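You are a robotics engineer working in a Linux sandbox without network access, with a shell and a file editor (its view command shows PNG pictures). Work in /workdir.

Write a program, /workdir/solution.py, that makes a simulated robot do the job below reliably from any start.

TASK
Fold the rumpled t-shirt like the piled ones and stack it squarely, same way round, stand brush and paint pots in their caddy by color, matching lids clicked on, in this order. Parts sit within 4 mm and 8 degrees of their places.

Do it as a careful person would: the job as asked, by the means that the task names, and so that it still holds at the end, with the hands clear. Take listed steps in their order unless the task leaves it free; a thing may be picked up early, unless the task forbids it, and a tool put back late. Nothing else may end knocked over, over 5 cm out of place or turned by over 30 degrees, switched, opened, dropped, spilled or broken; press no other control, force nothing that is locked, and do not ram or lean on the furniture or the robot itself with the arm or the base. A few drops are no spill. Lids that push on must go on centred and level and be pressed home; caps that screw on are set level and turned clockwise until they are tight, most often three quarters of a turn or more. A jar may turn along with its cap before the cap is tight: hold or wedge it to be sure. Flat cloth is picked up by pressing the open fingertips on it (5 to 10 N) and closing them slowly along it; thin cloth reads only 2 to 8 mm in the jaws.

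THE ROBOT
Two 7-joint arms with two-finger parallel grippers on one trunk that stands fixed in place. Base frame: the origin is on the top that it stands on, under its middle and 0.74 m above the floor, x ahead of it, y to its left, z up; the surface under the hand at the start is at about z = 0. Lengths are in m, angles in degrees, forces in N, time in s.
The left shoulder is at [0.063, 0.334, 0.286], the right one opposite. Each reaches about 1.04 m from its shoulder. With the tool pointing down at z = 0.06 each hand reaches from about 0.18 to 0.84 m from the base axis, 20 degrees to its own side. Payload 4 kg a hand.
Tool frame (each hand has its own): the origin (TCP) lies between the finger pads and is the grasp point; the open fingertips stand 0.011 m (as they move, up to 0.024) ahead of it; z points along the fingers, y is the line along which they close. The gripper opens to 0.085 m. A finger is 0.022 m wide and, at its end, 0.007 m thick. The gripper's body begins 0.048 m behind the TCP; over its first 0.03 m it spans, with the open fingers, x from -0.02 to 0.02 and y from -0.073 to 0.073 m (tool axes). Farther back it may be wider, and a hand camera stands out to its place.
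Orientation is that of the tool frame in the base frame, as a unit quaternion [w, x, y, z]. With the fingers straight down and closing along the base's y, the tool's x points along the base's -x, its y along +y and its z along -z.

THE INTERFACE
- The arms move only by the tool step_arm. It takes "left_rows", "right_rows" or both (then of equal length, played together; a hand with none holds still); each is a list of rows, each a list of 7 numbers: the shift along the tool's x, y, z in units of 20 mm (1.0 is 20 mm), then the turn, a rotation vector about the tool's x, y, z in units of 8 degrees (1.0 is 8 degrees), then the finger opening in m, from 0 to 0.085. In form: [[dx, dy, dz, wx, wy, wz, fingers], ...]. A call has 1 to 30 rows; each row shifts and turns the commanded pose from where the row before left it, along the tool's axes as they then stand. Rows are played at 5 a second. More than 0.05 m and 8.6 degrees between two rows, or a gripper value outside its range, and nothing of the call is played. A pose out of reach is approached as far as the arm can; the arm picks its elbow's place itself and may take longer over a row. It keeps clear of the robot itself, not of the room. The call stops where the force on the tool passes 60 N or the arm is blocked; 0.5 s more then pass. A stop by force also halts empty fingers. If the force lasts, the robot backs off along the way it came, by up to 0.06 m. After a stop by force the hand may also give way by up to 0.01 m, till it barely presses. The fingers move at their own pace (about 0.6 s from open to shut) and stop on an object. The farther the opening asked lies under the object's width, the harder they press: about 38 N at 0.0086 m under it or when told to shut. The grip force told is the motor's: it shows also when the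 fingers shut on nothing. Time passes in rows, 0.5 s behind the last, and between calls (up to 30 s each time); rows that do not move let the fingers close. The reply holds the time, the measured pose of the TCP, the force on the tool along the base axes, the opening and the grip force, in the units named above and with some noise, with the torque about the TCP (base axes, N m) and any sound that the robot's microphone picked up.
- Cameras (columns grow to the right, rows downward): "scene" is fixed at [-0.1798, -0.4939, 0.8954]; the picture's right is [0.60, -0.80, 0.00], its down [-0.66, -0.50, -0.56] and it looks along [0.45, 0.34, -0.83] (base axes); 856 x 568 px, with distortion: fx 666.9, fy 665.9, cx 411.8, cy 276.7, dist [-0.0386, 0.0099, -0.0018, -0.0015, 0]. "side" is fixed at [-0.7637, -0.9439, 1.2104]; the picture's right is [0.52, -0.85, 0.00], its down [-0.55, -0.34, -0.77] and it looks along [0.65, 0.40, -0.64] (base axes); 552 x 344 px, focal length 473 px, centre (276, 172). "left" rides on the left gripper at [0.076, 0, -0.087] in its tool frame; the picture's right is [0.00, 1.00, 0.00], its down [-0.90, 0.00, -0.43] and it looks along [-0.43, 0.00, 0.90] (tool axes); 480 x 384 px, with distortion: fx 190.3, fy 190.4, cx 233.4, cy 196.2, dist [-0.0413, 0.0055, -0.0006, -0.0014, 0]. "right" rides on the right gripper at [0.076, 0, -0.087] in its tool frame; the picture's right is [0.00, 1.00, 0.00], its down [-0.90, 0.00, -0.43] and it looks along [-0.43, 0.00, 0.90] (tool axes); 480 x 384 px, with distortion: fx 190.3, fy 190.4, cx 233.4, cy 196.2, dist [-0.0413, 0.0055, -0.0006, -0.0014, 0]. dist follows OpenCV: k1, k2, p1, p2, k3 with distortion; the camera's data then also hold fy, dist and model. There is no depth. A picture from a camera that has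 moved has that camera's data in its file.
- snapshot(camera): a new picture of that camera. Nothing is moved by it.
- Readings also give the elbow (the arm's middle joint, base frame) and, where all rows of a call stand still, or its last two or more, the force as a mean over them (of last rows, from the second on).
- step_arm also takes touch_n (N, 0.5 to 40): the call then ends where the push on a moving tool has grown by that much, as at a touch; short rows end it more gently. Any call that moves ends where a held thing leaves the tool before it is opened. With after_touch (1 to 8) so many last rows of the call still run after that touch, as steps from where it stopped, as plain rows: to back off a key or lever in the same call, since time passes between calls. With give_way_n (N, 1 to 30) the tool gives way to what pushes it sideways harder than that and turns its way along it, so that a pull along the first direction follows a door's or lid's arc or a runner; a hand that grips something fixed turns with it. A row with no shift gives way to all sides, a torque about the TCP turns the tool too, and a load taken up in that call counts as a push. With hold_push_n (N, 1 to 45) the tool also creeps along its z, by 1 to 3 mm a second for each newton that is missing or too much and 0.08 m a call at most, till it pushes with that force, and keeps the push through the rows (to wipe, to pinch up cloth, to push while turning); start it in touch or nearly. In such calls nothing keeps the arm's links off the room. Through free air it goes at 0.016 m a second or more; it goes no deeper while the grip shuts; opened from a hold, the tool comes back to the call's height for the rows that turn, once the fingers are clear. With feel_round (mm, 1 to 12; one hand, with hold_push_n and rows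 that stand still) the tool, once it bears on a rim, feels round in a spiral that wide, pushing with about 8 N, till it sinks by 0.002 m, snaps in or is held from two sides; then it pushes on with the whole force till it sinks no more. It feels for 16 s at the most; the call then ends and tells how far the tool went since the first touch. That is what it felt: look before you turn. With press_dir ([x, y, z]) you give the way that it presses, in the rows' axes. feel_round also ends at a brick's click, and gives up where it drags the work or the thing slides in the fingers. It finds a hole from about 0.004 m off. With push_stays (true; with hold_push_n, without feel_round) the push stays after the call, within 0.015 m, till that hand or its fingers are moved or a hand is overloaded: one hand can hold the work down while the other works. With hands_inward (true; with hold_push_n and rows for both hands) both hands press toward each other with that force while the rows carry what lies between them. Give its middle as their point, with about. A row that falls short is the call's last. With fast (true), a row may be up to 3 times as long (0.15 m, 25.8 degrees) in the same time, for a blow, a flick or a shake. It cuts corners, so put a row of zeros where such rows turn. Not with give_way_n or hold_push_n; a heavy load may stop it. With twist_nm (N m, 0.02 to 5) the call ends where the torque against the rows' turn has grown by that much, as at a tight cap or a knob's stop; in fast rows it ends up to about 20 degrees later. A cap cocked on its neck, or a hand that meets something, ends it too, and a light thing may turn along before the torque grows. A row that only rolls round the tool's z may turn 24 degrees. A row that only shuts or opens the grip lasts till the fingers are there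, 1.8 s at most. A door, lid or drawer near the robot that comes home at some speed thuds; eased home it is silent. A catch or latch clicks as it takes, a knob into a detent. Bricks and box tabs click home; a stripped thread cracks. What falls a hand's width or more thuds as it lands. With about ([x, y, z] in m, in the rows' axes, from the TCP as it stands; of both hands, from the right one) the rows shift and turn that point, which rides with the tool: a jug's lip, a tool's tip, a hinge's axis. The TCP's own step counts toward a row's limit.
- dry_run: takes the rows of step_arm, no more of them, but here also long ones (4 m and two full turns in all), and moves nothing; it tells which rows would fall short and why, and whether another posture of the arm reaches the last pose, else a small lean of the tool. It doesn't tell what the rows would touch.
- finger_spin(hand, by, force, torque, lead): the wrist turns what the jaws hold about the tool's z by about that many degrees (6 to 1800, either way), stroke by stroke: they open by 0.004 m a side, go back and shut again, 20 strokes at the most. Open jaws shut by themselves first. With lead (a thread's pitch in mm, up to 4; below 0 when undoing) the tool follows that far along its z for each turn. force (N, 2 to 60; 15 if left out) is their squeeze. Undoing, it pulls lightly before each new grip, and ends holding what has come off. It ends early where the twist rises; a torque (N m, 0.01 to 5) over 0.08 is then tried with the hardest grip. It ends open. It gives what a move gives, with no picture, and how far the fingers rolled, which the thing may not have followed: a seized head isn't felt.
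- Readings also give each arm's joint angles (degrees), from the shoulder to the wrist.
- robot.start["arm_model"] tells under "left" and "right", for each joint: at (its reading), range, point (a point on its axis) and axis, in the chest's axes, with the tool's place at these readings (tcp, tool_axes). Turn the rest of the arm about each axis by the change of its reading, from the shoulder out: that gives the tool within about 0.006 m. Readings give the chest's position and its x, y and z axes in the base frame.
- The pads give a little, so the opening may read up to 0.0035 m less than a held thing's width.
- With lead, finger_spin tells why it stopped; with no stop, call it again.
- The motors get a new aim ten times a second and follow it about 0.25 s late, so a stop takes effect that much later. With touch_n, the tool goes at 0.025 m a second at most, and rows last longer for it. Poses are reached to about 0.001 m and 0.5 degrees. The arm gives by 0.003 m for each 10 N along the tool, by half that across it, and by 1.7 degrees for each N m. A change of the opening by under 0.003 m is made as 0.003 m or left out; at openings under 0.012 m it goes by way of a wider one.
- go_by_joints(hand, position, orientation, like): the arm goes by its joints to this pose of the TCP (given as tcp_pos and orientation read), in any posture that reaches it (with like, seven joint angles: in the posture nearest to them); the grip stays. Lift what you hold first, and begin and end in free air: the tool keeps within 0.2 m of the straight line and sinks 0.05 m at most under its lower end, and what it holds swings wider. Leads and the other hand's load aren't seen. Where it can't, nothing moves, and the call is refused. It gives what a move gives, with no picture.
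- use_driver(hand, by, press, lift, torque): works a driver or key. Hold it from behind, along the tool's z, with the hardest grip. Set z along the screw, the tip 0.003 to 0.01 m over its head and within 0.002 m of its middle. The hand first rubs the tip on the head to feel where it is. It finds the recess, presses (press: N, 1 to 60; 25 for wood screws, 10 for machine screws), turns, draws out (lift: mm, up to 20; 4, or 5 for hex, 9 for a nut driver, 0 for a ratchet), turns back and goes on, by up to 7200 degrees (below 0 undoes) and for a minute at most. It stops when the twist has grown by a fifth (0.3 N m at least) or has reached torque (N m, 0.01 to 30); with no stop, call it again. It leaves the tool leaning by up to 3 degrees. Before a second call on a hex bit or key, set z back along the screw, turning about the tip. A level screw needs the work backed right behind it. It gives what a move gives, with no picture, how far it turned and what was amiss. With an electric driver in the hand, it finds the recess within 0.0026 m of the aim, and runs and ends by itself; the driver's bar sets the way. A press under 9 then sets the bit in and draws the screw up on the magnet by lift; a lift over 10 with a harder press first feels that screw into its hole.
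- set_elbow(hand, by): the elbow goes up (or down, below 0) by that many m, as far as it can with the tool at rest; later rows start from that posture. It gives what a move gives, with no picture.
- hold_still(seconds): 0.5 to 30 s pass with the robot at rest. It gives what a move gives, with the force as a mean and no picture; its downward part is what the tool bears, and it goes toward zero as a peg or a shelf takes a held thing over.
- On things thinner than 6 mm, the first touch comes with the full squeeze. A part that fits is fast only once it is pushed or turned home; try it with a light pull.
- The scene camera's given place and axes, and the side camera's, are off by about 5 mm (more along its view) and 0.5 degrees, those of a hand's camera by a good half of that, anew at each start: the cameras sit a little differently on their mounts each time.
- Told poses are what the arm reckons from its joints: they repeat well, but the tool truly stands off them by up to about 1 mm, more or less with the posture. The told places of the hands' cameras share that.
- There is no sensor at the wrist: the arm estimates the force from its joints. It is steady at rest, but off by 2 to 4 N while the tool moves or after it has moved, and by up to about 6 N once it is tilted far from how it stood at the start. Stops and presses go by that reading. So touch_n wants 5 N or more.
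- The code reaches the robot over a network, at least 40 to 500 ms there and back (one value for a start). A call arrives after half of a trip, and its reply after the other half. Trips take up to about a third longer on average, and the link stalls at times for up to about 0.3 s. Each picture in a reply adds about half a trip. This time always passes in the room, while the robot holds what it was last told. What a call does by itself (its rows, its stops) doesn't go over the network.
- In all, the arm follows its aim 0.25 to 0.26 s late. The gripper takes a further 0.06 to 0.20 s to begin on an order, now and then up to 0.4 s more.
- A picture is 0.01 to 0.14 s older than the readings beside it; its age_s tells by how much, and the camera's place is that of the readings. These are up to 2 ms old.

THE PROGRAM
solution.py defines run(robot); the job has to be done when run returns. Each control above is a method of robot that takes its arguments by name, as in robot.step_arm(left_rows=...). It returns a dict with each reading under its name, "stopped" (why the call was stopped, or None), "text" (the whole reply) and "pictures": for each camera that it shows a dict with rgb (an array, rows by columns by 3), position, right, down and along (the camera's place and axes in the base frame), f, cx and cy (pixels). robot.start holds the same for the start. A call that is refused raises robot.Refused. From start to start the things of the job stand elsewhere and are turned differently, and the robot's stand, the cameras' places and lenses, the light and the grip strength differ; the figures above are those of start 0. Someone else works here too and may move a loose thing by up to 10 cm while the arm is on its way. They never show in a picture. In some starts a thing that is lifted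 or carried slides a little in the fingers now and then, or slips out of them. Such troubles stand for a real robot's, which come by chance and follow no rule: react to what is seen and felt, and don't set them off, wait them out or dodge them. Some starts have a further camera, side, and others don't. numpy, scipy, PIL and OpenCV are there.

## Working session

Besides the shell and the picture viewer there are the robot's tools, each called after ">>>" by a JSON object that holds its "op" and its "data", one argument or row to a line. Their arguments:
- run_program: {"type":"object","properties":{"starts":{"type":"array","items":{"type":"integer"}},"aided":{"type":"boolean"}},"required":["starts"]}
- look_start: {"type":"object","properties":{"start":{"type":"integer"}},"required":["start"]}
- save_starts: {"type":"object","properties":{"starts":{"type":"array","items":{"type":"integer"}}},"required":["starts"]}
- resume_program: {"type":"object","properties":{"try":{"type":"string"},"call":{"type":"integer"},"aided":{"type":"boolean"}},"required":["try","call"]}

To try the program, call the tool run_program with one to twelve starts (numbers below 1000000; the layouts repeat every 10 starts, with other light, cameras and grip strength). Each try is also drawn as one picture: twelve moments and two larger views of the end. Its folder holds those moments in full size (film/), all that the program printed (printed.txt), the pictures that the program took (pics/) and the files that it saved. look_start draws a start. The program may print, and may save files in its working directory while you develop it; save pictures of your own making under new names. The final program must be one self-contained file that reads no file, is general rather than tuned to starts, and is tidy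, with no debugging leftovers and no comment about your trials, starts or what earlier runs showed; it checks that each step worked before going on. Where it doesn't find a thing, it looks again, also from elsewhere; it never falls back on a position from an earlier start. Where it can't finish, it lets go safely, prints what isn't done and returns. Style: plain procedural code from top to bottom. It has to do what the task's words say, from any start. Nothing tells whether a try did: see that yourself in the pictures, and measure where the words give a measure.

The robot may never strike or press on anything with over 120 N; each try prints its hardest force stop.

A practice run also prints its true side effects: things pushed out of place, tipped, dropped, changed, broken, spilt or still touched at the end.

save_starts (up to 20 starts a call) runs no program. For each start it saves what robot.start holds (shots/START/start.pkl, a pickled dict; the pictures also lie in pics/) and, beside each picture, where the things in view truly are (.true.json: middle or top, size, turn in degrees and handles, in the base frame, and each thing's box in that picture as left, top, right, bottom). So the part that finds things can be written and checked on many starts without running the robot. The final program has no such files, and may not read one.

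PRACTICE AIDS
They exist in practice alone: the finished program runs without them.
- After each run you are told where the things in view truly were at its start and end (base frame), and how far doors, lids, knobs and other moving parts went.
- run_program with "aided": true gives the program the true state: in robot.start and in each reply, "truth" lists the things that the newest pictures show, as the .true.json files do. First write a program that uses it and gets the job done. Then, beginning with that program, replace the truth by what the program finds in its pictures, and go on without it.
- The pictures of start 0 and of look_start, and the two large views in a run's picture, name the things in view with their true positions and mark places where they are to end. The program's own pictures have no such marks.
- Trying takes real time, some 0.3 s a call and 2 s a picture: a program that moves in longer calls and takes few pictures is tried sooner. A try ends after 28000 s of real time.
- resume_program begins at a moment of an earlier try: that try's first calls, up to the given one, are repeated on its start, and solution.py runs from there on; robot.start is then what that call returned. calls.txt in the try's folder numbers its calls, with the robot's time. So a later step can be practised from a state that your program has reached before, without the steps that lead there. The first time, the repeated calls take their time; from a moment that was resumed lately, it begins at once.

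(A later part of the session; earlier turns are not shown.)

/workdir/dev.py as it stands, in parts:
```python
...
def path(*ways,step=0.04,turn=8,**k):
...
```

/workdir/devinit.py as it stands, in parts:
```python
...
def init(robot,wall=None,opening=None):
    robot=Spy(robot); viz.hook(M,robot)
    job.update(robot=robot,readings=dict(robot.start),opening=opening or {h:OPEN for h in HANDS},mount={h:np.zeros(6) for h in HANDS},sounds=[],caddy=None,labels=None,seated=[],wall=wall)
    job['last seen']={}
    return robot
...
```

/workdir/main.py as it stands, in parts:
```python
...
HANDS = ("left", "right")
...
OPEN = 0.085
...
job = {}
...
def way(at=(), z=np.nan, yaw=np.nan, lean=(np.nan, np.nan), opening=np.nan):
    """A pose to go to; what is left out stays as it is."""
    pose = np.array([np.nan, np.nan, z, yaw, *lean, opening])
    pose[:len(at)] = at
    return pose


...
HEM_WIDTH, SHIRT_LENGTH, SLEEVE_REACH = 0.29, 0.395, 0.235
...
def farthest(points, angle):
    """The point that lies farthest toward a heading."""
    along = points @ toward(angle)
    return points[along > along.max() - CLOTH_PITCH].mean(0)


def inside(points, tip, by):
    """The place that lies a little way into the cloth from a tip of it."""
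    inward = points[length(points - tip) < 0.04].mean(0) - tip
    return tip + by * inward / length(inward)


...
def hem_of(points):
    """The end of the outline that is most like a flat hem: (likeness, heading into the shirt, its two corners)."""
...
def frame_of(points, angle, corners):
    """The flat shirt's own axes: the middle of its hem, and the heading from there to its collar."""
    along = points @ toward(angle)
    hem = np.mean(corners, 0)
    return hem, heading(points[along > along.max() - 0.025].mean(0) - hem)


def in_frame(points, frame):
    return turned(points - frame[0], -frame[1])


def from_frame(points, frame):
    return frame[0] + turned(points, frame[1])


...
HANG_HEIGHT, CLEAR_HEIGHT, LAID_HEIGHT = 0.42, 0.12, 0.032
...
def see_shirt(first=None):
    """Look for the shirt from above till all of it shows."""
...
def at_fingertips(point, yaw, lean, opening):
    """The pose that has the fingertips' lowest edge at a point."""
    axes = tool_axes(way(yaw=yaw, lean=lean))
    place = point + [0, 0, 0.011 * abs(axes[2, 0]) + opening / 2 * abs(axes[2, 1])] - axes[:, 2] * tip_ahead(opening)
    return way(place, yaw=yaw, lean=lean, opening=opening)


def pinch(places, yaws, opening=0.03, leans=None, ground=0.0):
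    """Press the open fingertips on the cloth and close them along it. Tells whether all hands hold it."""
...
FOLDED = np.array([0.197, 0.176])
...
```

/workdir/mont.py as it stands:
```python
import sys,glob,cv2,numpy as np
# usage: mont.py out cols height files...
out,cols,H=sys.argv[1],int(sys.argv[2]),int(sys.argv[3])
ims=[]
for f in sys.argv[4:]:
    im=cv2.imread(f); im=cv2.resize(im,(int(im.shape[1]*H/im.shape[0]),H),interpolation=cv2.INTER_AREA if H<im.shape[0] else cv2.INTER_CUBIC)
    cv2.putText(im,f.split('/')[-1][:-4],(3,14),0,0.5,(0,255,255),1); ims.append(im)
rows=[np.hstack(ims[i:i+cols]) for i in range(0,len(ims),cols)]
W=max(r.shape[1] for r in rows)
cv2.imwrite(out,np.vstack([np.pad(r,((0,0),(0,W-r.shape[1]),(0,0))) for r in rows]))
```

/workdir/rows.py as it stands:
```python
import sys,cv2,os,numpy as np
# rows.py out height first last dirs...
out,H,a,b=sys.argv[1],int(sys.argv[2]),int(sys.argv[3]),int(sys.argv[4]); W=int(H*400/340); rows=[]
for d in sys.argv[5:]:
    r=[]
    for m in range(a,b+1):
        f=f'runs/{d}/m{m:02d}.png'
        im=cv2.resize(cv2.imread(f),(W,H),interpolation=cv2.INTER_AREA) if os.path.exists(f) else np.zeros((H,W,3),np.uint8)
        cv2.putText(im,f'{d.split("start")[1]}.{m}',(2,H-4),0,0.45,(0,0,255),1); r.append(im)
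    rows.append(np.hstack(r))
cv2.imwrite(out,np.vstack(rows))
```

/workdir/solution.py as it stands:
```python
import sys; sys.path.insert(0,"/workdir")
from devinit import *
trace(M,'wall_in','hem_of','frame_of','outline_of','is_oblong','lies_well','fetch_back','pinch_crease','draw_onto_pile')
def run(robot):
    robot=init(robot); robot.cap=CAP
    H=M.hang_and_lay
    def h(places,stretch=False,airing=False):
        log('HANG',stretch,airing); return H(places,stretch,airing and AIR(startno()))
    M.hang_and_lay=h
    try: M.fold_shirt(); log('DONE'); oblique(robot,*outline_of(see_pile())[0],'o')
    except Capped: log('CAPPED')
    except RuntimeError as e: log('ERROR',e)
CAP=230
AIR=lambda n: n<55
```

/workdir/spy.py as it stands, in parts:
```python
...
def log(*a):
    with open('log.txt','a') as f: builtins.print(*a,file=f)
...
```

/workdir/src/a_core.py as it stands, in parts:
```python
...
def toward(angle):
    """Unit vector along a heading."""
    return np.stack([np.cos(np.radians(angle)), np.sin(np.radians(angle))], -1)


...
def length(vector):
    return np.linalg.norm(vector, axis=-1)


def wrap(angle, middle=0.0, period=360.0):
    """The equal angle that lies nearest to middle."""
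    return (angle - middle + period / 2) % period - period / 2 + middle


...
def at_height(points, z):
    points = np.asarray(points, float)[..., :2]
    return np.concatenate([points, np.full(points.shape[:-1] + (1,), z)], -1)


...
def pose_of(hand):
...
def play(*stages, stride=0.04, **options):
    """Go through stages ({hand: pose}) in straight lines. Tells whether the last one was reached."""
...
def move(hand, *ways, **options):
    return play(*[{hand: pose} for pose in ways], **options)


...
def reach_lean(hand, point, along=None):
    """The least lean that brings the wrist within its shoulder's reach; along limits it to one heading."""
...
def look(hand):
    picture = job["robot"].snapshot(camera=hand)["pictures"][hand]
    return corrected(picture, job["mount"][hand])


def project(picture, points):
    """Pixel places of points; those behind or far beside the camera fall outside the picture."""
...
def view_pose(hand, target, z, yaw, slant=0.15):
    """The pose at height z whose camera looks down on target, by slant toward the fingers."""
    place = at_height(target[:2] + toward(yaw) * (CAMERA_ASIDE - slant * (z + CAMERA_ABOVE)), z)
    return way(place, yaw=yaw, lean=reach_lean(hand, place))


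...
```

View /workdir/v/a.png

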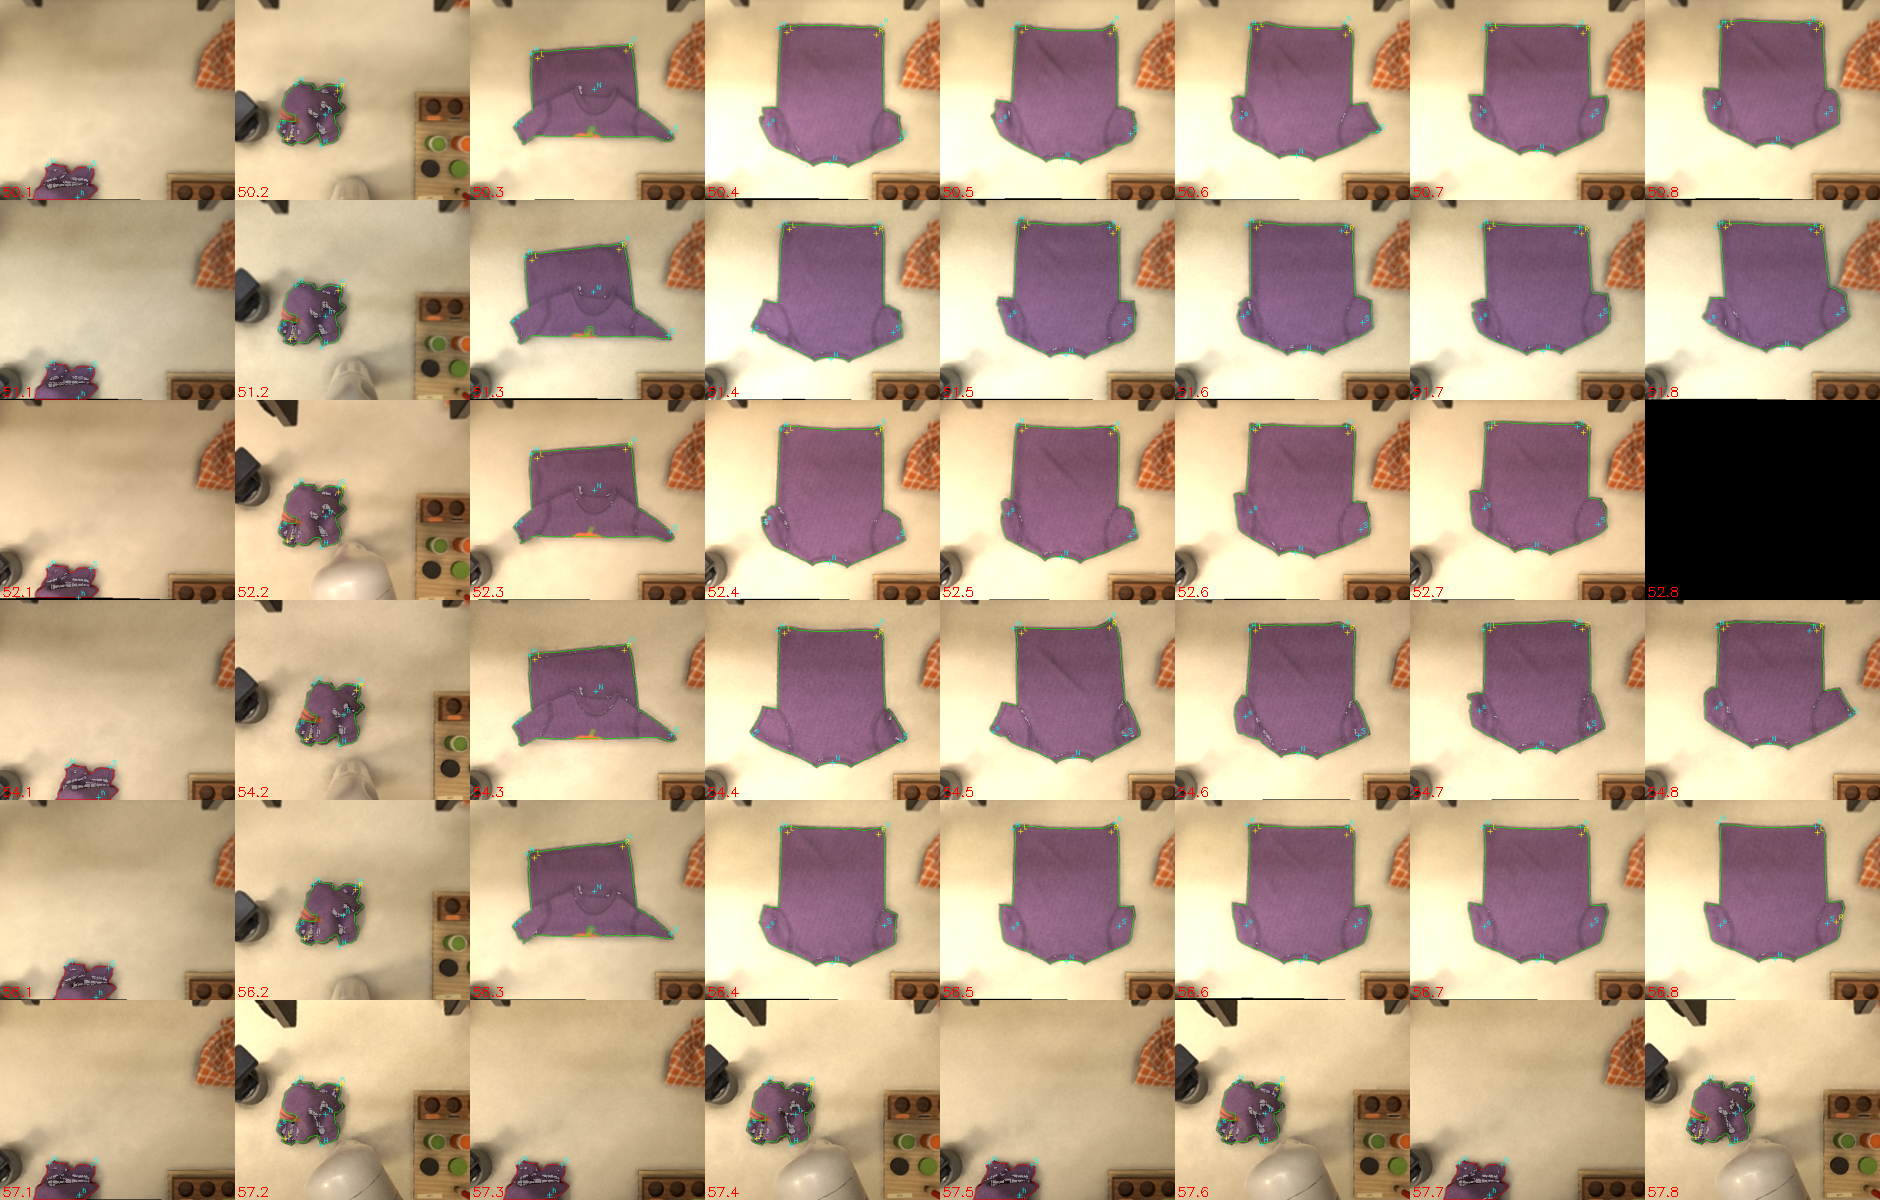

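```bash
cd /workdir; sed -n 1,45p runs/033_start57/log.txt | cut -c1-330; python rows.py v/a.png 300 8 13 033_start56
```

```text
#1 t=4.0 rt=3  l[0.3798, 0.0002, 0.3299] F[0.3, 0.4, -0.2] o=0.0851/0.0 q3=16 ev=0.25  
#2 snap left
WALL_IN <pic> -> (0.4700, 45)
#3 t=10.6 rt=9  l[0.3414, -0.0969, 0.3985] F[0.0, 1.2, -0.4] o=0.0851/0.0 q3=-3 ev=0.24 r[0.4592, -0.3613, 0.2994] F[-1.1, -0.2, -0.2] o=0.0851/0.1 q3=-12 ev=-0.14  
#4 snap left
MAP 1
TRUTH {'centre': [0.069, -0.169, 0.032], 'top_z': 0.115, 'lies_open': 0.22}
#5 t=14.0 rt=13  l[0.1652, -0.2306, 0.4003] F[0.5, -0.5, 1.1] o=0.0851/0.1 q3=-4 ev=0.16 r[0.4601, -0.3602, 0.3003] F[0.0, -0.9, 0.4] o=0.0851/0.2 q3=-12 ev=-0.14  
#6 snap left
MAP 2
TRUTH {'centre': [0.069, -0.169, 0.032], 'top_z': 0.115, 'lies_open': 0.22}
HEM_OF <(3683, 2)> -> (0.5304, 291.0000, ([ 0.1018 -0.0867], [-0.0337 -0.1392]))
FRAME_OF <(3683, 2)> 291.0000 ([ 0.1018 -0.0867], [-0.0337 -0.1392]) -> ([ 0.034  -0.1129], -74.4417)
HANG True False
#7 t=16.7 rt=17  l[0.1525, -0.227, 0.3806] F[0.2, -0.6, 0.9] o=0.0304/0.1 q3=-3 ev=0.16 r[0.4251, -0.338, 0.2785] F[1.1, 0.1, -0.4] o=0.0304/0.1 q3=-22 ev=-0.16  ['left SHORT: row 2 (row 2: the arm would meet the other arm; short by 0.018 m and 7.0 degrees)']
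PINCH {'left': array([-0.0328, -0.1689]), 'right': array([ 0.161 , -0.1733])} ({'left': np.float64(178.70624926217678), 'right': np.float64(178.70624926217675)},) False
#8 t=18.4 rt=20  l[0.1527, -0.2264, 0.4413] F[-0.2, -0.9, 0.3] o=0.0304/0.1 q3=-3 ev=0.15 r[0.4249, -0.3382, 0.3395] F[0.4, -1.2, -0.8] o=0.0304/0.0 q3=-22 ev=-0.17  
#9 t=20.3 rt=22  l[0.3412, -0.0961, 0.3997] F[-1.5, -0.3, 1.2] o=0.0851/0.0 q3=-4 ev=0.25 r[0.4601, -0.3599, 0.2988] F[-0.9, -1.0, 0.0] o=0.0304/0.1 q3=-20 ev=-0.15  
#10 snap left
MAP 3
TRUTH {'centre': [0.069, -0.169, 0.032], 'top_z': 0.115, 'lies_open': 0.22}
#11 t=23.6 rt=26  l[0.166, -0.2316, 0.3999] F[0.1, 0.2, -0.8] o=0.0851/0.0 q3=-5 ev=0.16 r[0.459, -0.3599, 0.2996] F[-0.2, 0.3, 0.2] o=0.0304/0.0 q3=-20 ev=-0.15  
#12 snap left
MAP 4
TRUTH {'centre': [0.069, -0.169, 0.032], 'top_z': 0.115, 'lies_open': 0.22}
HEM_OF <(3691, 2)> -> (0.5302, 297.0000, ([ 0.0967 -0.0859], [-0.0365 -0.15  ]))
FRAME_OF <(3691, 2)> 297.0000 ([ 0.0967 -0.0859], [-0.0365 -0.15  ]) -> ([ 0.0301 -0.118 ], -67.3640)
HANG True False
#13 t=25.4 rt=30  l[0.1471, -0.226, 0.373] F[0.7, -1.1, 0.3] o=0.0304/0.1 q3=-3 ev=0.16 r[0.4246, -0.3386, 0.2779] F[-0.5, -1.3, 0.2] o=0.0304/0.1 q3=-21 ev=-0.16  ['left SHORT: row 2 (row 2: the arm would meet the other arm; short by 0.008 m and 3.0 degrees)']
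PINCH {'left': array([-0.0312, -0.1731]), 'right': array([ 0.1605, -0.1737])} ({'left': np.float64(179.80968826471803), 'right': np.float64(179.80968826471803)},) False
#14 t=28.2 rt=33  l[0.1468, -0.2266, 0.4316] F[-1.5, 1.4, -0.2] o=0.0304/0.0 q3=-3 ev=0.15 r[0.4246, -0.3387, 0.3378] F[0.0, -1.0, -0.9] o=0.0304/0.0 q3=-21 ev=-0.17  
#15 t=30.1 rt=35  l[0.3422, -0.0968, 0.4007] F[-1.6, 0.1, 0.0] o=0.0848/0.1 q3=-3 ev=0.25 r[0.4601, -0.3602, 0.2999] F[-0.5, 0.5, -0.2] o=0.0304/0.1 q3=-20 ev=-0.15  
#16 snap left
MAP 5
TRUTH {'centre': [0.069, -0.169, 0.032], 'top_z': 0.115, 'lies_open': 0.22}
#17 t=33.4 rt=40  l[0.1648, -0.2316, 0.3995] F[-0.2, 0.9, 1.2] o=0.0848/0.1 q3=-6 ev=0.16 r[0.459, -0.3605, 0.3002] F[-0.6, 1.0, -0.6] o=0.0304/0.1 q3=-20 ev=-0.15  
#18 snap left
MAP 6
TRUTH {'centre': [0.069, -0.169, 0.032], 'top_z': 0.115, 'lies_open': 0.22}
HEM_OF <(3695, 2)> -> (0.5297, 291.0000, ([ 0.1016 -0.0873], [-0.0349 -0.1429]))
FRAME_OF <(3695, 2)> 291.0000 ([ 0.1016 -0.0873], [-0.0349 -0.1429]) -> ([ 0.0333 -0.1151], -74.0831)
HANG True False
#19 t=35.8 rt=45  l[0.1438, -0.2256, 0.3702] F[0.1, 0.7, 1.7] o=0.03/0.0 q3=-2 ev=0.16 r[0.4238, -0.3385, 0.2786] F[-1.7, 0.7, 0.7] o=0.0304/0.1 q3=-21 ev=-0.16  ['left SHORT: row 2 (row 2: the arm would meet the other arm; short by 0.005 m and 2.0 degrees)']
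PINCH {'left': array([-0.0317, -0.1718]), 'right': array([ 0.1599, -0.1741])} ({'left': np.float64(179.31873650544395), 'right': np.float64(179.31873650544398)},) False
#20 t=37.6 rt=48  l[0.1439, -0.2259, 0.4294] F[0.1, 0.8, 0.5] o=0.03/0.1 q3=-2 ev=0.15 r[0.4238, -0.3386, 0.3387] F[-0.3, -0.7, -2.0] o=0.0304/0.0 q3=-20 ev=-0.17  
```

View /workdir/v/a.png

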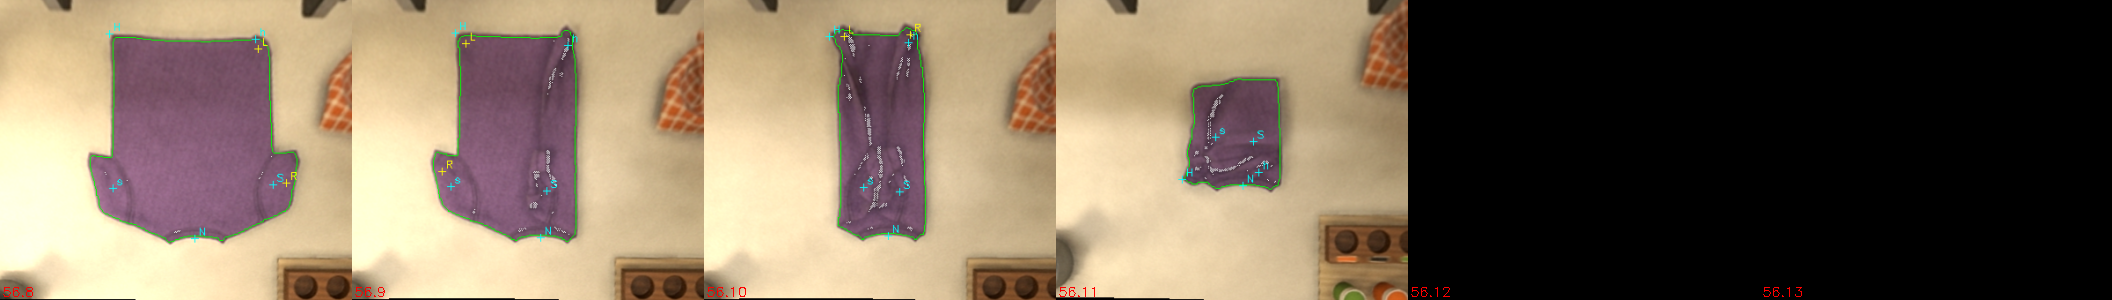

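```bash
cd /workdir; ls runs/022_start0/m*.png | wc -l; ls runs/027_start4*/m*.png | cut -d/ -f2 | uniq -c; python rows.py v/a.png 200 1 8 022_start0 027_start40 027_start41 027_start42 027_start44 027_start45; diff src_old2/b2_shirt_do.py src/b2_shirt_do.py | head -150
```

```text
14
     15 027_start40
     23 027_start41
     56 027_start42
     57 027_start43
     12 027_start44
     35 027_start45
     26 027_start46
     16 027_start47
     63 027_start48
     70 027_start49
5c5
< WORK_MIDDLE = 0.28
---
> WORK_MIDDLE = 0.33
7d6
< FOLD_MIDDLE = 0.05
39c38
<     place = spot(0.3 * SIDE[hand], 0.4 if hand == "right" else 0.18)
---
>     place = spot(0.25, 0.4) if hand == "right" else spot(-0.35, 0.18)
59c58
<     for around in (spot(0, 0.29) if first is None else first, spot(-0.05, 0.45), spot(0.1, 0.4), spot(-0.15, 0.25)):
---
>     for around in (spot(-0.02, 0.29) if first is None else first, spot(-0.1, 0.45), spot(0.05, 0.4), spot(-0.2, 0.25)):
62c61
<                       if aside_of(piece["points"].mean(0)) > -0.36]
---
>                       if aside_of(piece["points"].mean(0)) > -0.41]
69c68
<             around -= toward(ahead - 90) * aside_of(around)
---
>             around -= toward(ahead - 90) * (aside_of(around) + 0.05)
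98,100c97,102
< def release(hands, opening=0.035):
<     play(*[{hand: way(opening=opening) for hand in hands}] * 2,
<          {hand: way(z=max(pose_of(hand)[2] + 0.06, CLEAR_HEIGHT)) for hand in hands})
---
> def release(hands, onward=(0, 0)):
>     """Open the fingers, brush the cloth's edge flat by going onward, and lift the hands."""
>     now = {hand: pose_of(hand) for hand in hands}
>     play(*[{hand: way(opening=0.03) for hand in hands}] * 2,
>          dict({hand: way(now[hand][:2] + onward) for hand in hands}, stride=0.012),
>          {hand: way(z=max(now[hand][2] + 0.06, CLEAR_HEIGHT)) for hand in hands})
108,109c110,115
< def hang_and_lay(places, outward, drop, middle, stretch=False):
<     """Lift the shirt by two places, let it hang free and lay it down toward the wall (outward) or the robot."""
---
> def hang_and_lay(places, stretch=False, airing=False):
>     """Lift the shirt by two places, let it hang free and draw it out over the table.
> 
>     What hangs long is laid toward the wall, what hangs wide toward the robot. Sleeves droop to the side
>     that last lay below and open only on top; airing lays them down the other way first.
>     """
116c122
<         spots = {hand: spot(middle + SIDE[hand] * span / 2, back) for hand in HANDS}
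---
>         spots = {hand: spot(SIDE[hand] * span / 2, back) for hand in HANDS}
120c126
<     span = length(line) - 0.002
---
>     span = min(length(line) - 0.002, SLACK_SPAN)
125,127c131,138
<         first, last = (0.11 + drop, 0.11) if outward else (0.08, 0.44)
<         if all(map(holds_cloth, HANDS)):
<             play(stage(span, first, HANG_HEIGHT), stage(span, first, drop), stage(span, last, LAID_HEIGHT))
---
>         if span > 0.36:
>             path, onward = [(0.08, HANG_HEIGHT), (0.08, 0.32), (0.38, LAID_HEIGHT)], -0.035
>         else:
>             path, onward = [(0.49, HANG_HEIGHT), (0.49, 0.38), (0.115, LAID_HEIGHT)], 0.035
>         if airing:
>             path = [(0.09, HANG_HEIGHT), (0.09, 0.38), (0.36, 0.11), (0.14, HANG_HEIGHT)] + path
>         if all(map(holds_cloth, HANDS)) and play(*[stage(span, back, z) for back, z in path]):
>             return release(HANDS, onward * toward(ahead))
139,141c150,152
<         play({other: park(other)})
<         place = spot(-0.1 * SIDE[hand], 0.28)
<         go_round(hand, way(place, z=HANG_HEIGHT, yaw=yaw_near(hand, place, pose_of(hand)[3]), lean=(0, 0)))
---
>         go_to(other, park(other))
>         place = spot(-0.03 - 0.1 * SIDE[hand], 0.28)
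>         go_to(hand, way(place, z=HANG_HEIGHT, yaw=yaw_near(hand, place, pose_of(hand)[3]), lean=(0, 0)))
143c154
<         play({hand: way(spot(0.2 * SIDE[hand], 0.28), z=LAID_HEIGHT) for hand in holding_high})
---
>         play({hand: way(spot(0.2 * SIDE[hand] - 0.03, 0.28), z=LAID_HEIGHT) for hand in holding_high})
147,157c158,171
< def go_round(hand, goal, **options):
<     """Go to a pose at height on a curve round the arm's own base."""
<     now, base = pose_of(hand), SHOULDER[hand][:2]
<     goal = np.where(np.isnan(goal), now, goal)
<     first, last = ([bearing(hand, pose), length(pose[:2] - base), *pose[2:]] for pose in (now, goal))
<     ways = []
<     for share in np.linspace(0, 1, 2 + int(abs(last[0] - first[0]) / 20))[1:]:
<         angle, radius, *rest = np.add(np.multiply(first, 1 - share), np.multiply(last, share))
<         radius += (0.2 - radius) * (1 - abs(2 * share - 1)) * (abs(last[0] - first[0]) > 45)
<         ways.append(np.r_[base + radius * toward(angle), rest])
<     return move(hand, *ways, **options)
---
> def go_to(hand, goal):
>     """Go to a pose at height. To or from the pile, the way leads through the gap between the mast and the left arm.
> 
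>     The left arm then goes by its joints: rows would swing its elbow toward the wall.
>     """
>     now = pose_of(hand)
>     if hand == "right" and now[0] < 0.12:
>         move(hand, way((0.14, 0.12), z=max(now[2], 0.25), lean=(0, 0)))
>     if hand == "left" and min(now[0], goal[0]) < 0.02:
>         angles = [bearing(hand, now), bearing(hand, goal)]
>         for angle in angles if abs(angles[1] - angles[0]) > 30 else angles[1:]:
>             pose = way(SHOULDER[hand][:2] + 0.22 * toward(angle), z=max(now[2], 0.28), yaw=angle + 90, lean=(0, 0))
>             go_by_joints(hand, pose, [-angle, -10, 0, 122, 0, 68, 90])
>     return move(hand, goal)
163c177
<     go_round("left", way(place, z=0.25, yaw=yaw, lean=reach_lean("left", at_height(place, 0.25))))
---
>     go_to("left", way(place, z=0.25, yaw=yaw, lean=reach_lean("left", at_height(place, 0.25))))
165c179
<         move("left", way(z=0.3))
---
>         move("left", way(z=0.35))
169,176c183,185
< def hang_by_tips(points, attempt):
<     """Hang the shirt up by two tips that lie far apart. After a diagonal fold, take another pair."""
<     tips = [inside(points, tip, 0.012) for tip in tips_of(points)]
<     pairs = sorted(itertools.combinations(tips, 2), key=lambda pair: -length(pair[0] - pair[1]))
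<     if attempt:
<         pairs = [pair for pair in pairs if length(pair[0] - pair[1]) < 0.4] or pairs
<     places = hands_for(pairs[0])
<     if length(places["left"] - places["right"]) < 0.16 or aside_of(places["right"]) < -0.18:
---
> def hang_by_tips(points, tips):
>     places = hands_for([inside(points, tip, 0.012) for tip in tips])
>     if length(places["left"] - places["right"]) < 0.16 or aside_of(places["right"]) < -0.23:
179,186c188
<         hang_and_lay(places, True, 0.33, 0, stretch=True)
< 
< 
< def hang_by_hem(shirt, angle, corners):
<     """Hang the shirt up by its hem and lay it down on its other side; its sleeves fall open that way."""
<     places = hands_for([inside(shirt["points"], corner, 0.017) for corner in corners])
<     hem_is_near = toward(angle - 90) @ (places["right"] - places["left"]) > 0
<     hang_and_lay(places, hem_is_near, SHIRT_LENGTH - 0.015, FOLD_MIDDLE)
---
>         hang_and_lay(places, stretch=True)
190,192c192,197
<     """Hang the shirt up and lay it down till it lies flat on its face. Returns its own axes, and the shirt."""
<     by_hem = 0
<     for attempt in range(16):
---
>     """Hang the shirt up and lay it down till it lies flat on its face, its hem toward the wall.
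> 
>     Returns its own axes, and the shirt.
>     """
>     by_hem, to_beat = 0, np.inf
>     for _ in range(30):
196,199d200
<         if likeness < 0.86 or area(points) < 0.06 or by_hem == 5:
<             hang_by_tips(points, attempt)
<             by_hem = 0
```

View /workdir/v/a.png

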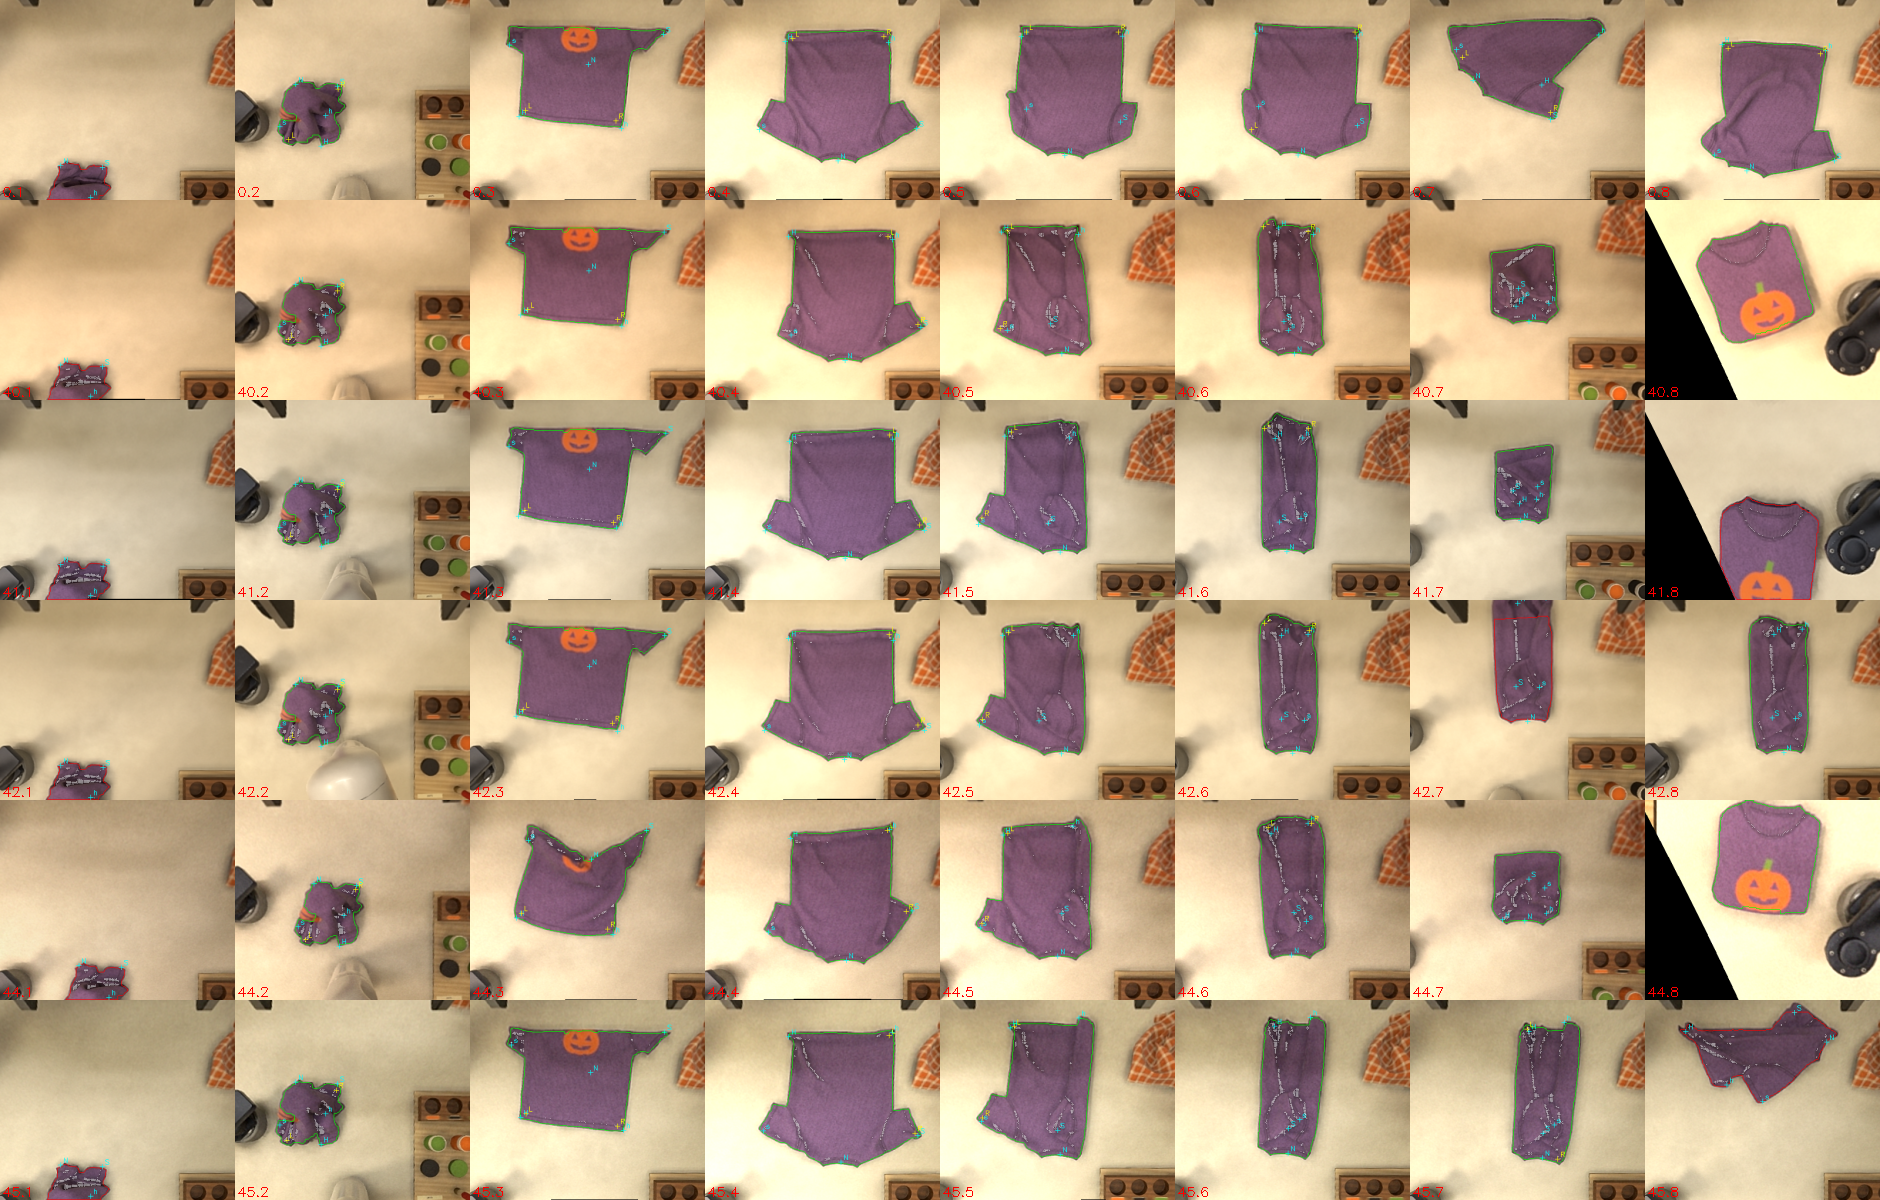

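```bash
cd /workdir; python rows.py v/a.png 330 9 13 022_start0; grep -n -E "PINCH|MAP" runs/022_start0/log.txt | tail -14 | cut -c1-260;  grep -n -E "PINCH|MAP" runs/033_start56/log.txt | tail -8 | cut -c1-260; tail -32 runs/033_start56/log.txt | grep '^#' | cut -c1-230
```

```text
73:MAP 7
79:PINCH {'left': array([0.357 , 0.2132]), 'right': array([ 0.4211, -0.0635])} ({'left': np.float64(103.05146472300278), 'right': np.float64(103.05146472300278)},) True
85:MAP 8
91:PINCH {'left': array([0.4338, 0.1704]), 'right': array([ 0.6   , -0.0169])} ({'left': np.float64(131.5798227911162), 'right': np.float64(131.5798227911162)},) True
97:MAP 9
103:PINCH {'left': array([0.65  , 0.0183]), 'right': array([ 0.5194, -0.2258])} ({'left': np.float64(45.619041664567334), 'right': np.float64(225.61904166456733)},) True
109:MAP 10
113:PINCH {'left': array([0.4792, 0.1966]), 'right': array([0.2814, 0.0434])} ({'left': np.float64(45.619041664567334), 'right': np.float64(225.61904166456733)},) True
119:MAP 11
123:PINCH {'left': array([0.5159, 0.1656]), 'right': array([0.603 , 0.0745])} ({'left': np.float64(45.619041664567334), 'right': np.float64(60.619041664567334)},) True
129:MAP 12
133:MAP 13
139:PINCH {'left': array([ 0.4003, -0.045 ])} ({'left': np.float64(-30.331531942735495)}, 0.05) True
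149:MAP 14
91:PINCH {'left': array([0.4857, 0.1844]), 'right': array([0.655 , 0.0036])} ({'left': np.float64(133.10760893832972), 'right': np.float64(133.10760893832972)},) True
97:MAP 8
103:PINCH {'left': array([0.661 , 0.0051]), 'right': array([ 0.5241, -0.2034])} ({'left': np.float64(45.30303151709106), 'right': np.float64(225.30303151709106)},) True
108:MAP 9
112:PINCH {'left': array([0.5006, 0.1784]), 'right': array([0.3064, 0.0454])} ({'left': np.float64(45.30303151709106), 'right': np.float64(225.30303151709106)},) True
117:MAP 10
122:PINCH {'left': array([0.5434, 0.1538]), 'right': array([0.6307, 0.0715])} ({'left': np.float64(135.30303151709106), 'right': np.float64(135.30303151709106)},) True
127:MAP 11
#58 t=175.9 rt=935  l[0.6613, 0.0069, 0.0398] F[-1.5, 0.2, -0.4] o=0.0295/0.1 q3=10 ev=0.37 r[0.5249, -0.2053, 0.0391] F[0.5, -0.3, 1.3] o=0.0295/0.0 q3=-14 ev=0.03  
#59 t=182.3 rt=1004  l[0.662, 0.0051, 0.0273] F[-1.1, 1.0, 6.6] o=0.0031/4.5 q3=9 ev=0.37 r[0.5246, -0.2013, 0.0273] F[-1.5, 1.1, 9.8] o=0.0037/23.0 q3=-14 ev=0.04  
#60 t=185.3 rt=1030  l[0.6107, 0.0545, 0.0347] F[-1.5, -0.3, 3.5] o=0.0028/3.5 q3=10 ev=0.37 r[0.4042, -0.0869, 0.0327] F[0.9, -1.0, 3.2] o=0.0031/22.6 q3=-12 ev=0.06  
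#61 t=188.3 rt=1051  l[0.6099, 0.055, 0.1178] F[-1.0, -0.5, -0.9] o=0.0295/0.1 q3=10 ev=0.36 r[0.4036, -0.086, 0.1182] F[0.5, -0.3, 0.0] o=0.0304/0.1 q3=-16 ev=0.00  
#62 t=191.4 rt=1054  l[0.4403, -0.0442, 0.3992] F[-0.4, -0.8, 1.2] o=0.0853/0.1 q3=10 ev=0.27 r[0.5334, -0.2907, 0.3011] F[0.5, -0.7, 0.3] o=0.0304/0.0 q3=-5 ev=-0.07  
#63 snap left
#64 t=195.9 rt=1065  l[0.5021, 0.177, 0.0394] F[0.2, 0.8, -1.4] o=0.0295/0.1 q3=10 ev=0.38 r[0.3078, 0.0459, 0.0393] F[-0.3, -0.7, 0.2] o=0.0304/0.1 q3=-16 ev=0.09  
#65 t=202.5 rt=1128  l[0.502, 0.1778, 0.0263] F[0.9, 0.7, 4.7] o=0.0043/5.9 q3=9 ev=0.38 r[0.3072, 0.0453, 0.0267] F[0.8, -1.3, 6.8] o=0.0043/22.6 q3=-15 ev=0.09  
#66 t=205.5 rt=1171  l[0.5351, 0.143, 0.0334] F[-1.0, 0.3, 3.5] o=0.0043/5.5 q3=11 ev=0.37 r[0.4042, -0.0524, 0.0332] F[1.0, -0.6, 2.6] o=0.0043/23.0 q3=-17 ev=0.07  
#67 t=208.5 rt=1190  l[0.535, 0.1433, 0.1191] F[-1.1, 0.4, -2.0] o=0.0304/0.1 q3=11 ev=0.36 r[0.4033, -0.0515, 0.1189] F[0.6, -0.9, 0.3] o=0.0304/0.0 q3=-21 ev=0.02  
#68 t=211.0 rt=1194  l[0.4388, -0.0437, 0.3993] F[0.4, -0.8, -0.4] o=0.0849/0.0 q3=11 ev=0.27 r[0.5357, -0.2909, 0.3006] F[1.1, -0.8, 0.0] o=0.0304/0.0 q3=-10 ev=-0.08  
#69 snap left
#70 t=215.7 rt=1207  l[0.5395, 0.1565, 0.0402] F[-1.0, -0.2, 0.0] o=0.0304/0.1 q3=16 ev=0.37 r[0.6305, 0.0682, 0.0429] F[0.2, -1.1, -0.1] o=0.0304/0.1 q3=-2 ev=0.18  
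#71 t=217.9 rt=1227  l[0.5402, 0.1573, 0.0283] F[-4.0, 0.1, 6.3] o=0.0031/22.5 q3=15 ev=0.38 r[0.6348, 0.0667, 0.0315] F[-1.4, -3.3, 9.9] o=0.0025/22.3 q3=-2 ev=0.19  
#72 t=221.7 rt=1279  l[0.314, -0.0694, 0.0436] F[0.4, -1.0, 1.4] o=0.0031/22.6 q3=22 ev=0.15 r[0.4051, -0.1649, 0.0398] F[0.1, -0.9, 0.2] o=0.0025/22.9 q3=-7 ev=0.02  
#73 t=223.8 rt=1319  l[0.3138, -0.0688, 0.1193] F[-0.8, 0.6, 0.6] o=0.0301/0.0 q3=34 ev=0.14 r[0.4046, -0.165, 0.1196] F[1.9, -1.7, -0.9] o=0.0304/0.1 q3=-6 ev=-0.02  
#74 t=226.8 rt=1324  l[0.3845, -0.0997, 0.4002] F[-0.7, 2.3, 1.1] o=0.0853/0.1 q3=19 ev=0.22 r[0.535, -0.2907, 0.3004] F[-0.5, -1.8, 1.3] o=0.0304/0.1 q3=-10 ev=-0.08  
#75 snap left
```

View /workdir/v/a.png

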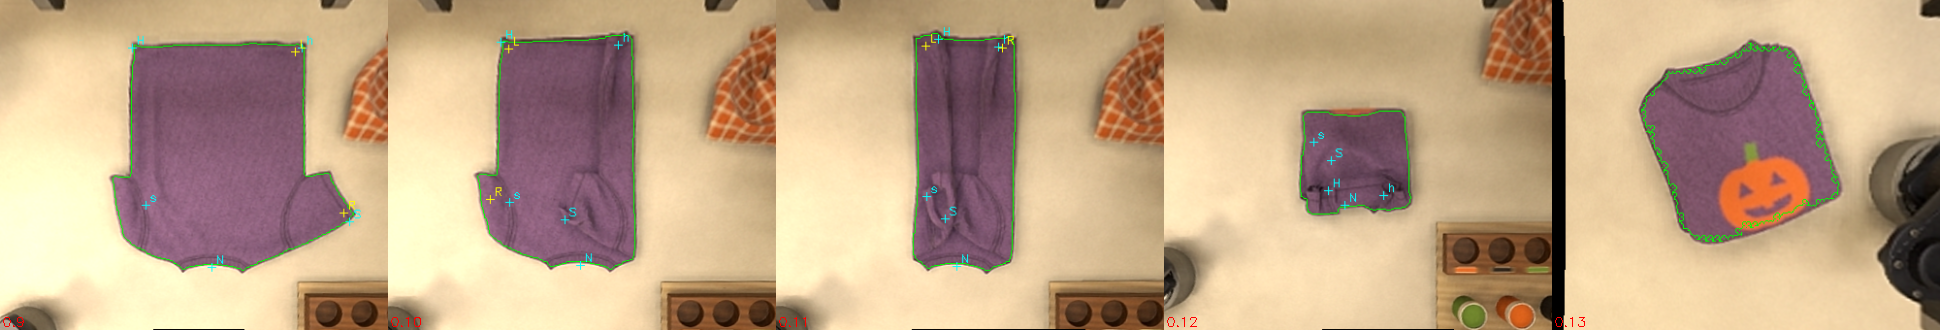

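```bash
cd /workdir; grep -n -B3 -E "^MAP 4" runs/033_start56/log.txt | cut -c1-200; grep -E "WALL_IN|FRAME_OF" runs/033_start56/log.txt | cut -c1-200| head -4; sed -n 1,30p runs/033_start56/calls.txt | cut -c1-100 | tail -12
cat > exp1.py <<'EOF'
import sys; sys.path.insert(0,"/workdir")
from devinit import *
def close(robot,place,name,yaw=45):
    p=view_pose('left',place,0.16,yaw,0.3); p[6]=OPEN; move('left',p); pic=look('left')
    c=project(pic,at_height(place,0.01)).astype(int); im=np.pad(pic['rgb'],((150,150),(150,150),(0,0)))
    cv2.imwrite(name+'.png',cv2.resize(im[c[1]+70:c[1]+230,c[0]+30:c[0]+270],None,fx=2,fy=2,interpolation=cv2.INTER_CUBIC)[...,::-1])
def side_fold(frame,shirt,side,turn=0,inset=(0.01,0.01),sweep=0,lean=0,thick=0.012,rise=0.0,opening=0.03,over=0.0):
    edge=FOLDED[1]/2
    points=in_frame(shirt['points'],frame)*[1,side]; beyond=points[points[:,1]>edge+0.012]
    tips=[farthest(beyond,135),farthest(beyond[beyond[:,0]>beyond[:,0].mean()],80)]
    tips=[tips[0]+[inset[0],-inset[1]],inside(points,tips[1],0.014)]
    starts={h:from_frame(t*[1,side],frame) for h,t in zip(HANDS,tips)}
    ends={h:from_frame([t[0],(2*edge-t[1]-over*(h=='left'))*side],frame) for h,t in zip(HANDS,tips)}
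    along=wrap(frame[1],job['wall'][1],180); yaws={'left':along+turn,'right':along+180}
    d=(ends['left']-starts['left']); d/=length(d)
    arc=[]
    for angle in np.linspace(0,180,13)[1:]:
        arc.append({})
        for hand,start in starts.items():
            level,up=toward(angle)*[-0.5,0.36]+[0.5,0]
            place=at_height(start+(ends[hand]-start)*level,length(ends[hand]-start)*up+thick*angle/180)
            ln=reach_lean(hand,place+[0,0,0.025])-d*lean*angle/180
            arc[-1][hand]=at_fingertips(place,yaws[hand],ln,0)
    if M.pinch(starts,yaws,opening): play(*arc)
    now={h:pose_of(h) for h in HANDS}
    play(*[{h:way(opening=0.03) for h in HANDS}]*2,{h:way(z=now[h][2]+rise) for h in HANDS},dict({h:way(now[h][:2]+d*sweep) for h in HANDS},stride=0.012),{h:way(z=CLEAR_HEIGHT) for h in HANDS})
    return see_shirt(from_frame([SHIRT_LENGTH/2,0],frame))
def run(robot):
    robot=init(robot,WALL,{'left':OPEN,'right':0.03})
    shirt=see_shirt(); _,a,c=hem_of(shirt['points']); frame=frame_of(shirt['points'],a,c); log(frame)
    shirt=side_fold(frame,shirt,1,**A); shirt=side_fold(frame,shirt,-1,**B)
    close(robot,from_frame([0.04,0],frame),'c1')
EOF
```

```text
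42-#27 t=70.2 rt=356 {'hand': 'left', 'by': 0.2} l[0.4192, -0.0253, 0.3996] F[0.2, -0.8, 0.5] o=0.0853/0.1 q3=23 ev=0.24  ['left SHORT: row 1']
43-#28 t=71.1 rt=357 {'hand': 'left', 'by': 0.2} l[0.4192, -0.0253, 0.3996] F[0.2, -0.9, 0.5] o=0.0853/0.0 q3=23 ev=0.24  ['left SHORT: row 1']
44-#29 t=72.0 rt=357 {'hand': 'left', 'by': 0.2} l[0.4191, -0.0253, 0.3996] F[0.2, -0.8, 0.5] o=0.0853/0.0 q3=23 ev=0.24  ['left SHORT: row 1']
45:MAP 4
WALL_IN <pic> -> (0.5820, 44)
FRAME_OF <(3525, 2)> 291.0000 ([ 0.2111 -0.0532], [ 0.078  -0.1067]) -> ([ 0.1445 -0.0799], -73.4016)
FRAME_OF <(12144, 2)> 231.0000 ([0.6112 0.0207], [0.4019 0.1808]) -> ([0.5066 0.1008], -93.9553)
FRAME_OF <(17427, 2)> 223.5000 ([ 0.6771 -0.0006], [0.4873 0.1955]) -> ([0.5822 0.0974], -135.3022)
19 47.6 s set_elbow
20 51.4 s step_arm
21 54.3 s step_arm
22 57.2 s step_arm
23 62.5 s step_arm
24 65.9 s step_arm
25 69.2 s step_arm
26 69.2 s snapshot
27 70.2 s set_elbow
28 71.1 s set_elbow
29 72.0 s set_elbow
30 75.6 s step_arm
```

```bash
cd /workdir; cp exp1.py solution.py; cat >> solution.py <<'EOF'
WALL=(0.582,44)
A=dict(turn=90,inset=(0.022,0.002))
B=dict(sweep=0.03,rise=0.004)
EOF
```

```text
(no output)
```

>>> {"op": "resume_program", "data": {
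  "try": "033_start56",
  "call": 29,
  "aided": true
}}

```text
start 56: the program ran to its end; ended at 119 s after 25 calls; force stops 0; side effects: none; picture: runs/034_start56/film.png
truly, at the start (base frame, m): purple t-shirt middle [0.175, -0.134, 0.032], its own corners (two of the hem, then the upper outer ends) [[0.129, -0.216, 0.004], [0.197, -0.165, 0.001], [0.278, -0.132, 0.003], [0.088, -0.099, 0.009]], the middle of its top edge [0.2, -0.047, 0.01], 22% lying open; orange paint pot middle [0.4, -0.47, 0.028], turned -45.0 degrees; black paint pot middle [0.45, -0.521, 0.028], turned -45.0 degrees; green paint pot middle [0.349, -0.419, 0.028], turned -45.0 degrees; stencil brush middle [0.308, -0.562, 0.042], turned -45.0 degrees; orange pot lid middle [0.405, -0.572, 0.012], turned -45.0 degrees; black pot lid middle [0.298, -0.465, 0.012], turned -45.0 degrees; green pot lid middle [0.351, -0.518, 0.012], turned -45.0 degrees; paint board middle [0.392, -0.477, 0.003], turned -45.0 degrees; paint caddy middle [0.463, -0.407, 0.018], turned -45.0 degrees; orange napkin middle [0.772, -0.183, 0.014], its own corners [[0.837, -0.192, 0.001], [0.817, -0.101, 0.004], [0.669, -0.202, 0.001], [0.808, -0.294, 0.001]], 34% lying open
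truly, at the end (base frame, m): purple t-shirt middle [0.454, -0.036, 0.008], its own corners (two of the hem, then the upper outer ends) [[0.566, 0.121, 0.02], [0.6, 0.074, 0.022], [0.422, -0.139, 0.025], [0.406, -0.111, 0.026]], the middle of its top edge [0.356, -0.18, 0.002], 47% lying open; orange paint pot middle [0.4, -0.47, 0.028], turned -45.0 degrees; black paint pot middle [0.45, -0.521, 0.028], turned -45.0 degrees; green paint pot middle [0.349, -0.419, 0.028], turned -45.0 degrees; stencil brush middle [0.308, -0.562, 0.042], turned -45.0 degrees; orange pot lid middle [0.405, -0.572, 0.012], turned -45.0 degrees; black pot lid middle [0.298, -0.465, 0.012], turned -45.0 degrees; green pot lid middle [0.351, -0.518, 0.012], turned -45.0 degrees; paint caddy middle [0.463, -0.407, 0.018], turned -45.0 degrees; orange napkin middle [0.772, -0.183, 0.014], its own corners [[0.837, -0.192, 0.001], [0.817, -0.101, 0.004], [0.669, -0.202, 0.001], [0.808, -0.294, 0.001]], 34% lying open; paint board middle [0.392, -0.477, 0.003], turned -45.0 degrees
```

```bash
cd /workdir; d=runs/034_start56; python mont.py v/a.png 4 340 $d/m01.png $d/m02.png $d/m03.png $d/c1.png; grep PINCH $d/log.txt | cut -c1-200
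```

```text
PINCH {'left': array([ 0.6598, -0.0157]), 'right': array([ 0.4826, -0.2231])} ({'left': np.float64(134.5589959178043), 'right': np.float64(224.5589959178043)}, 0.03) True
PINCH {'left': array([0.4792, 0.1822]), 'right': array([0.2725, 0.0464])} ({'left': np.float64(44.55899591780431), 'right': np.float64(224.5589959178043)}, 0.03) True
```

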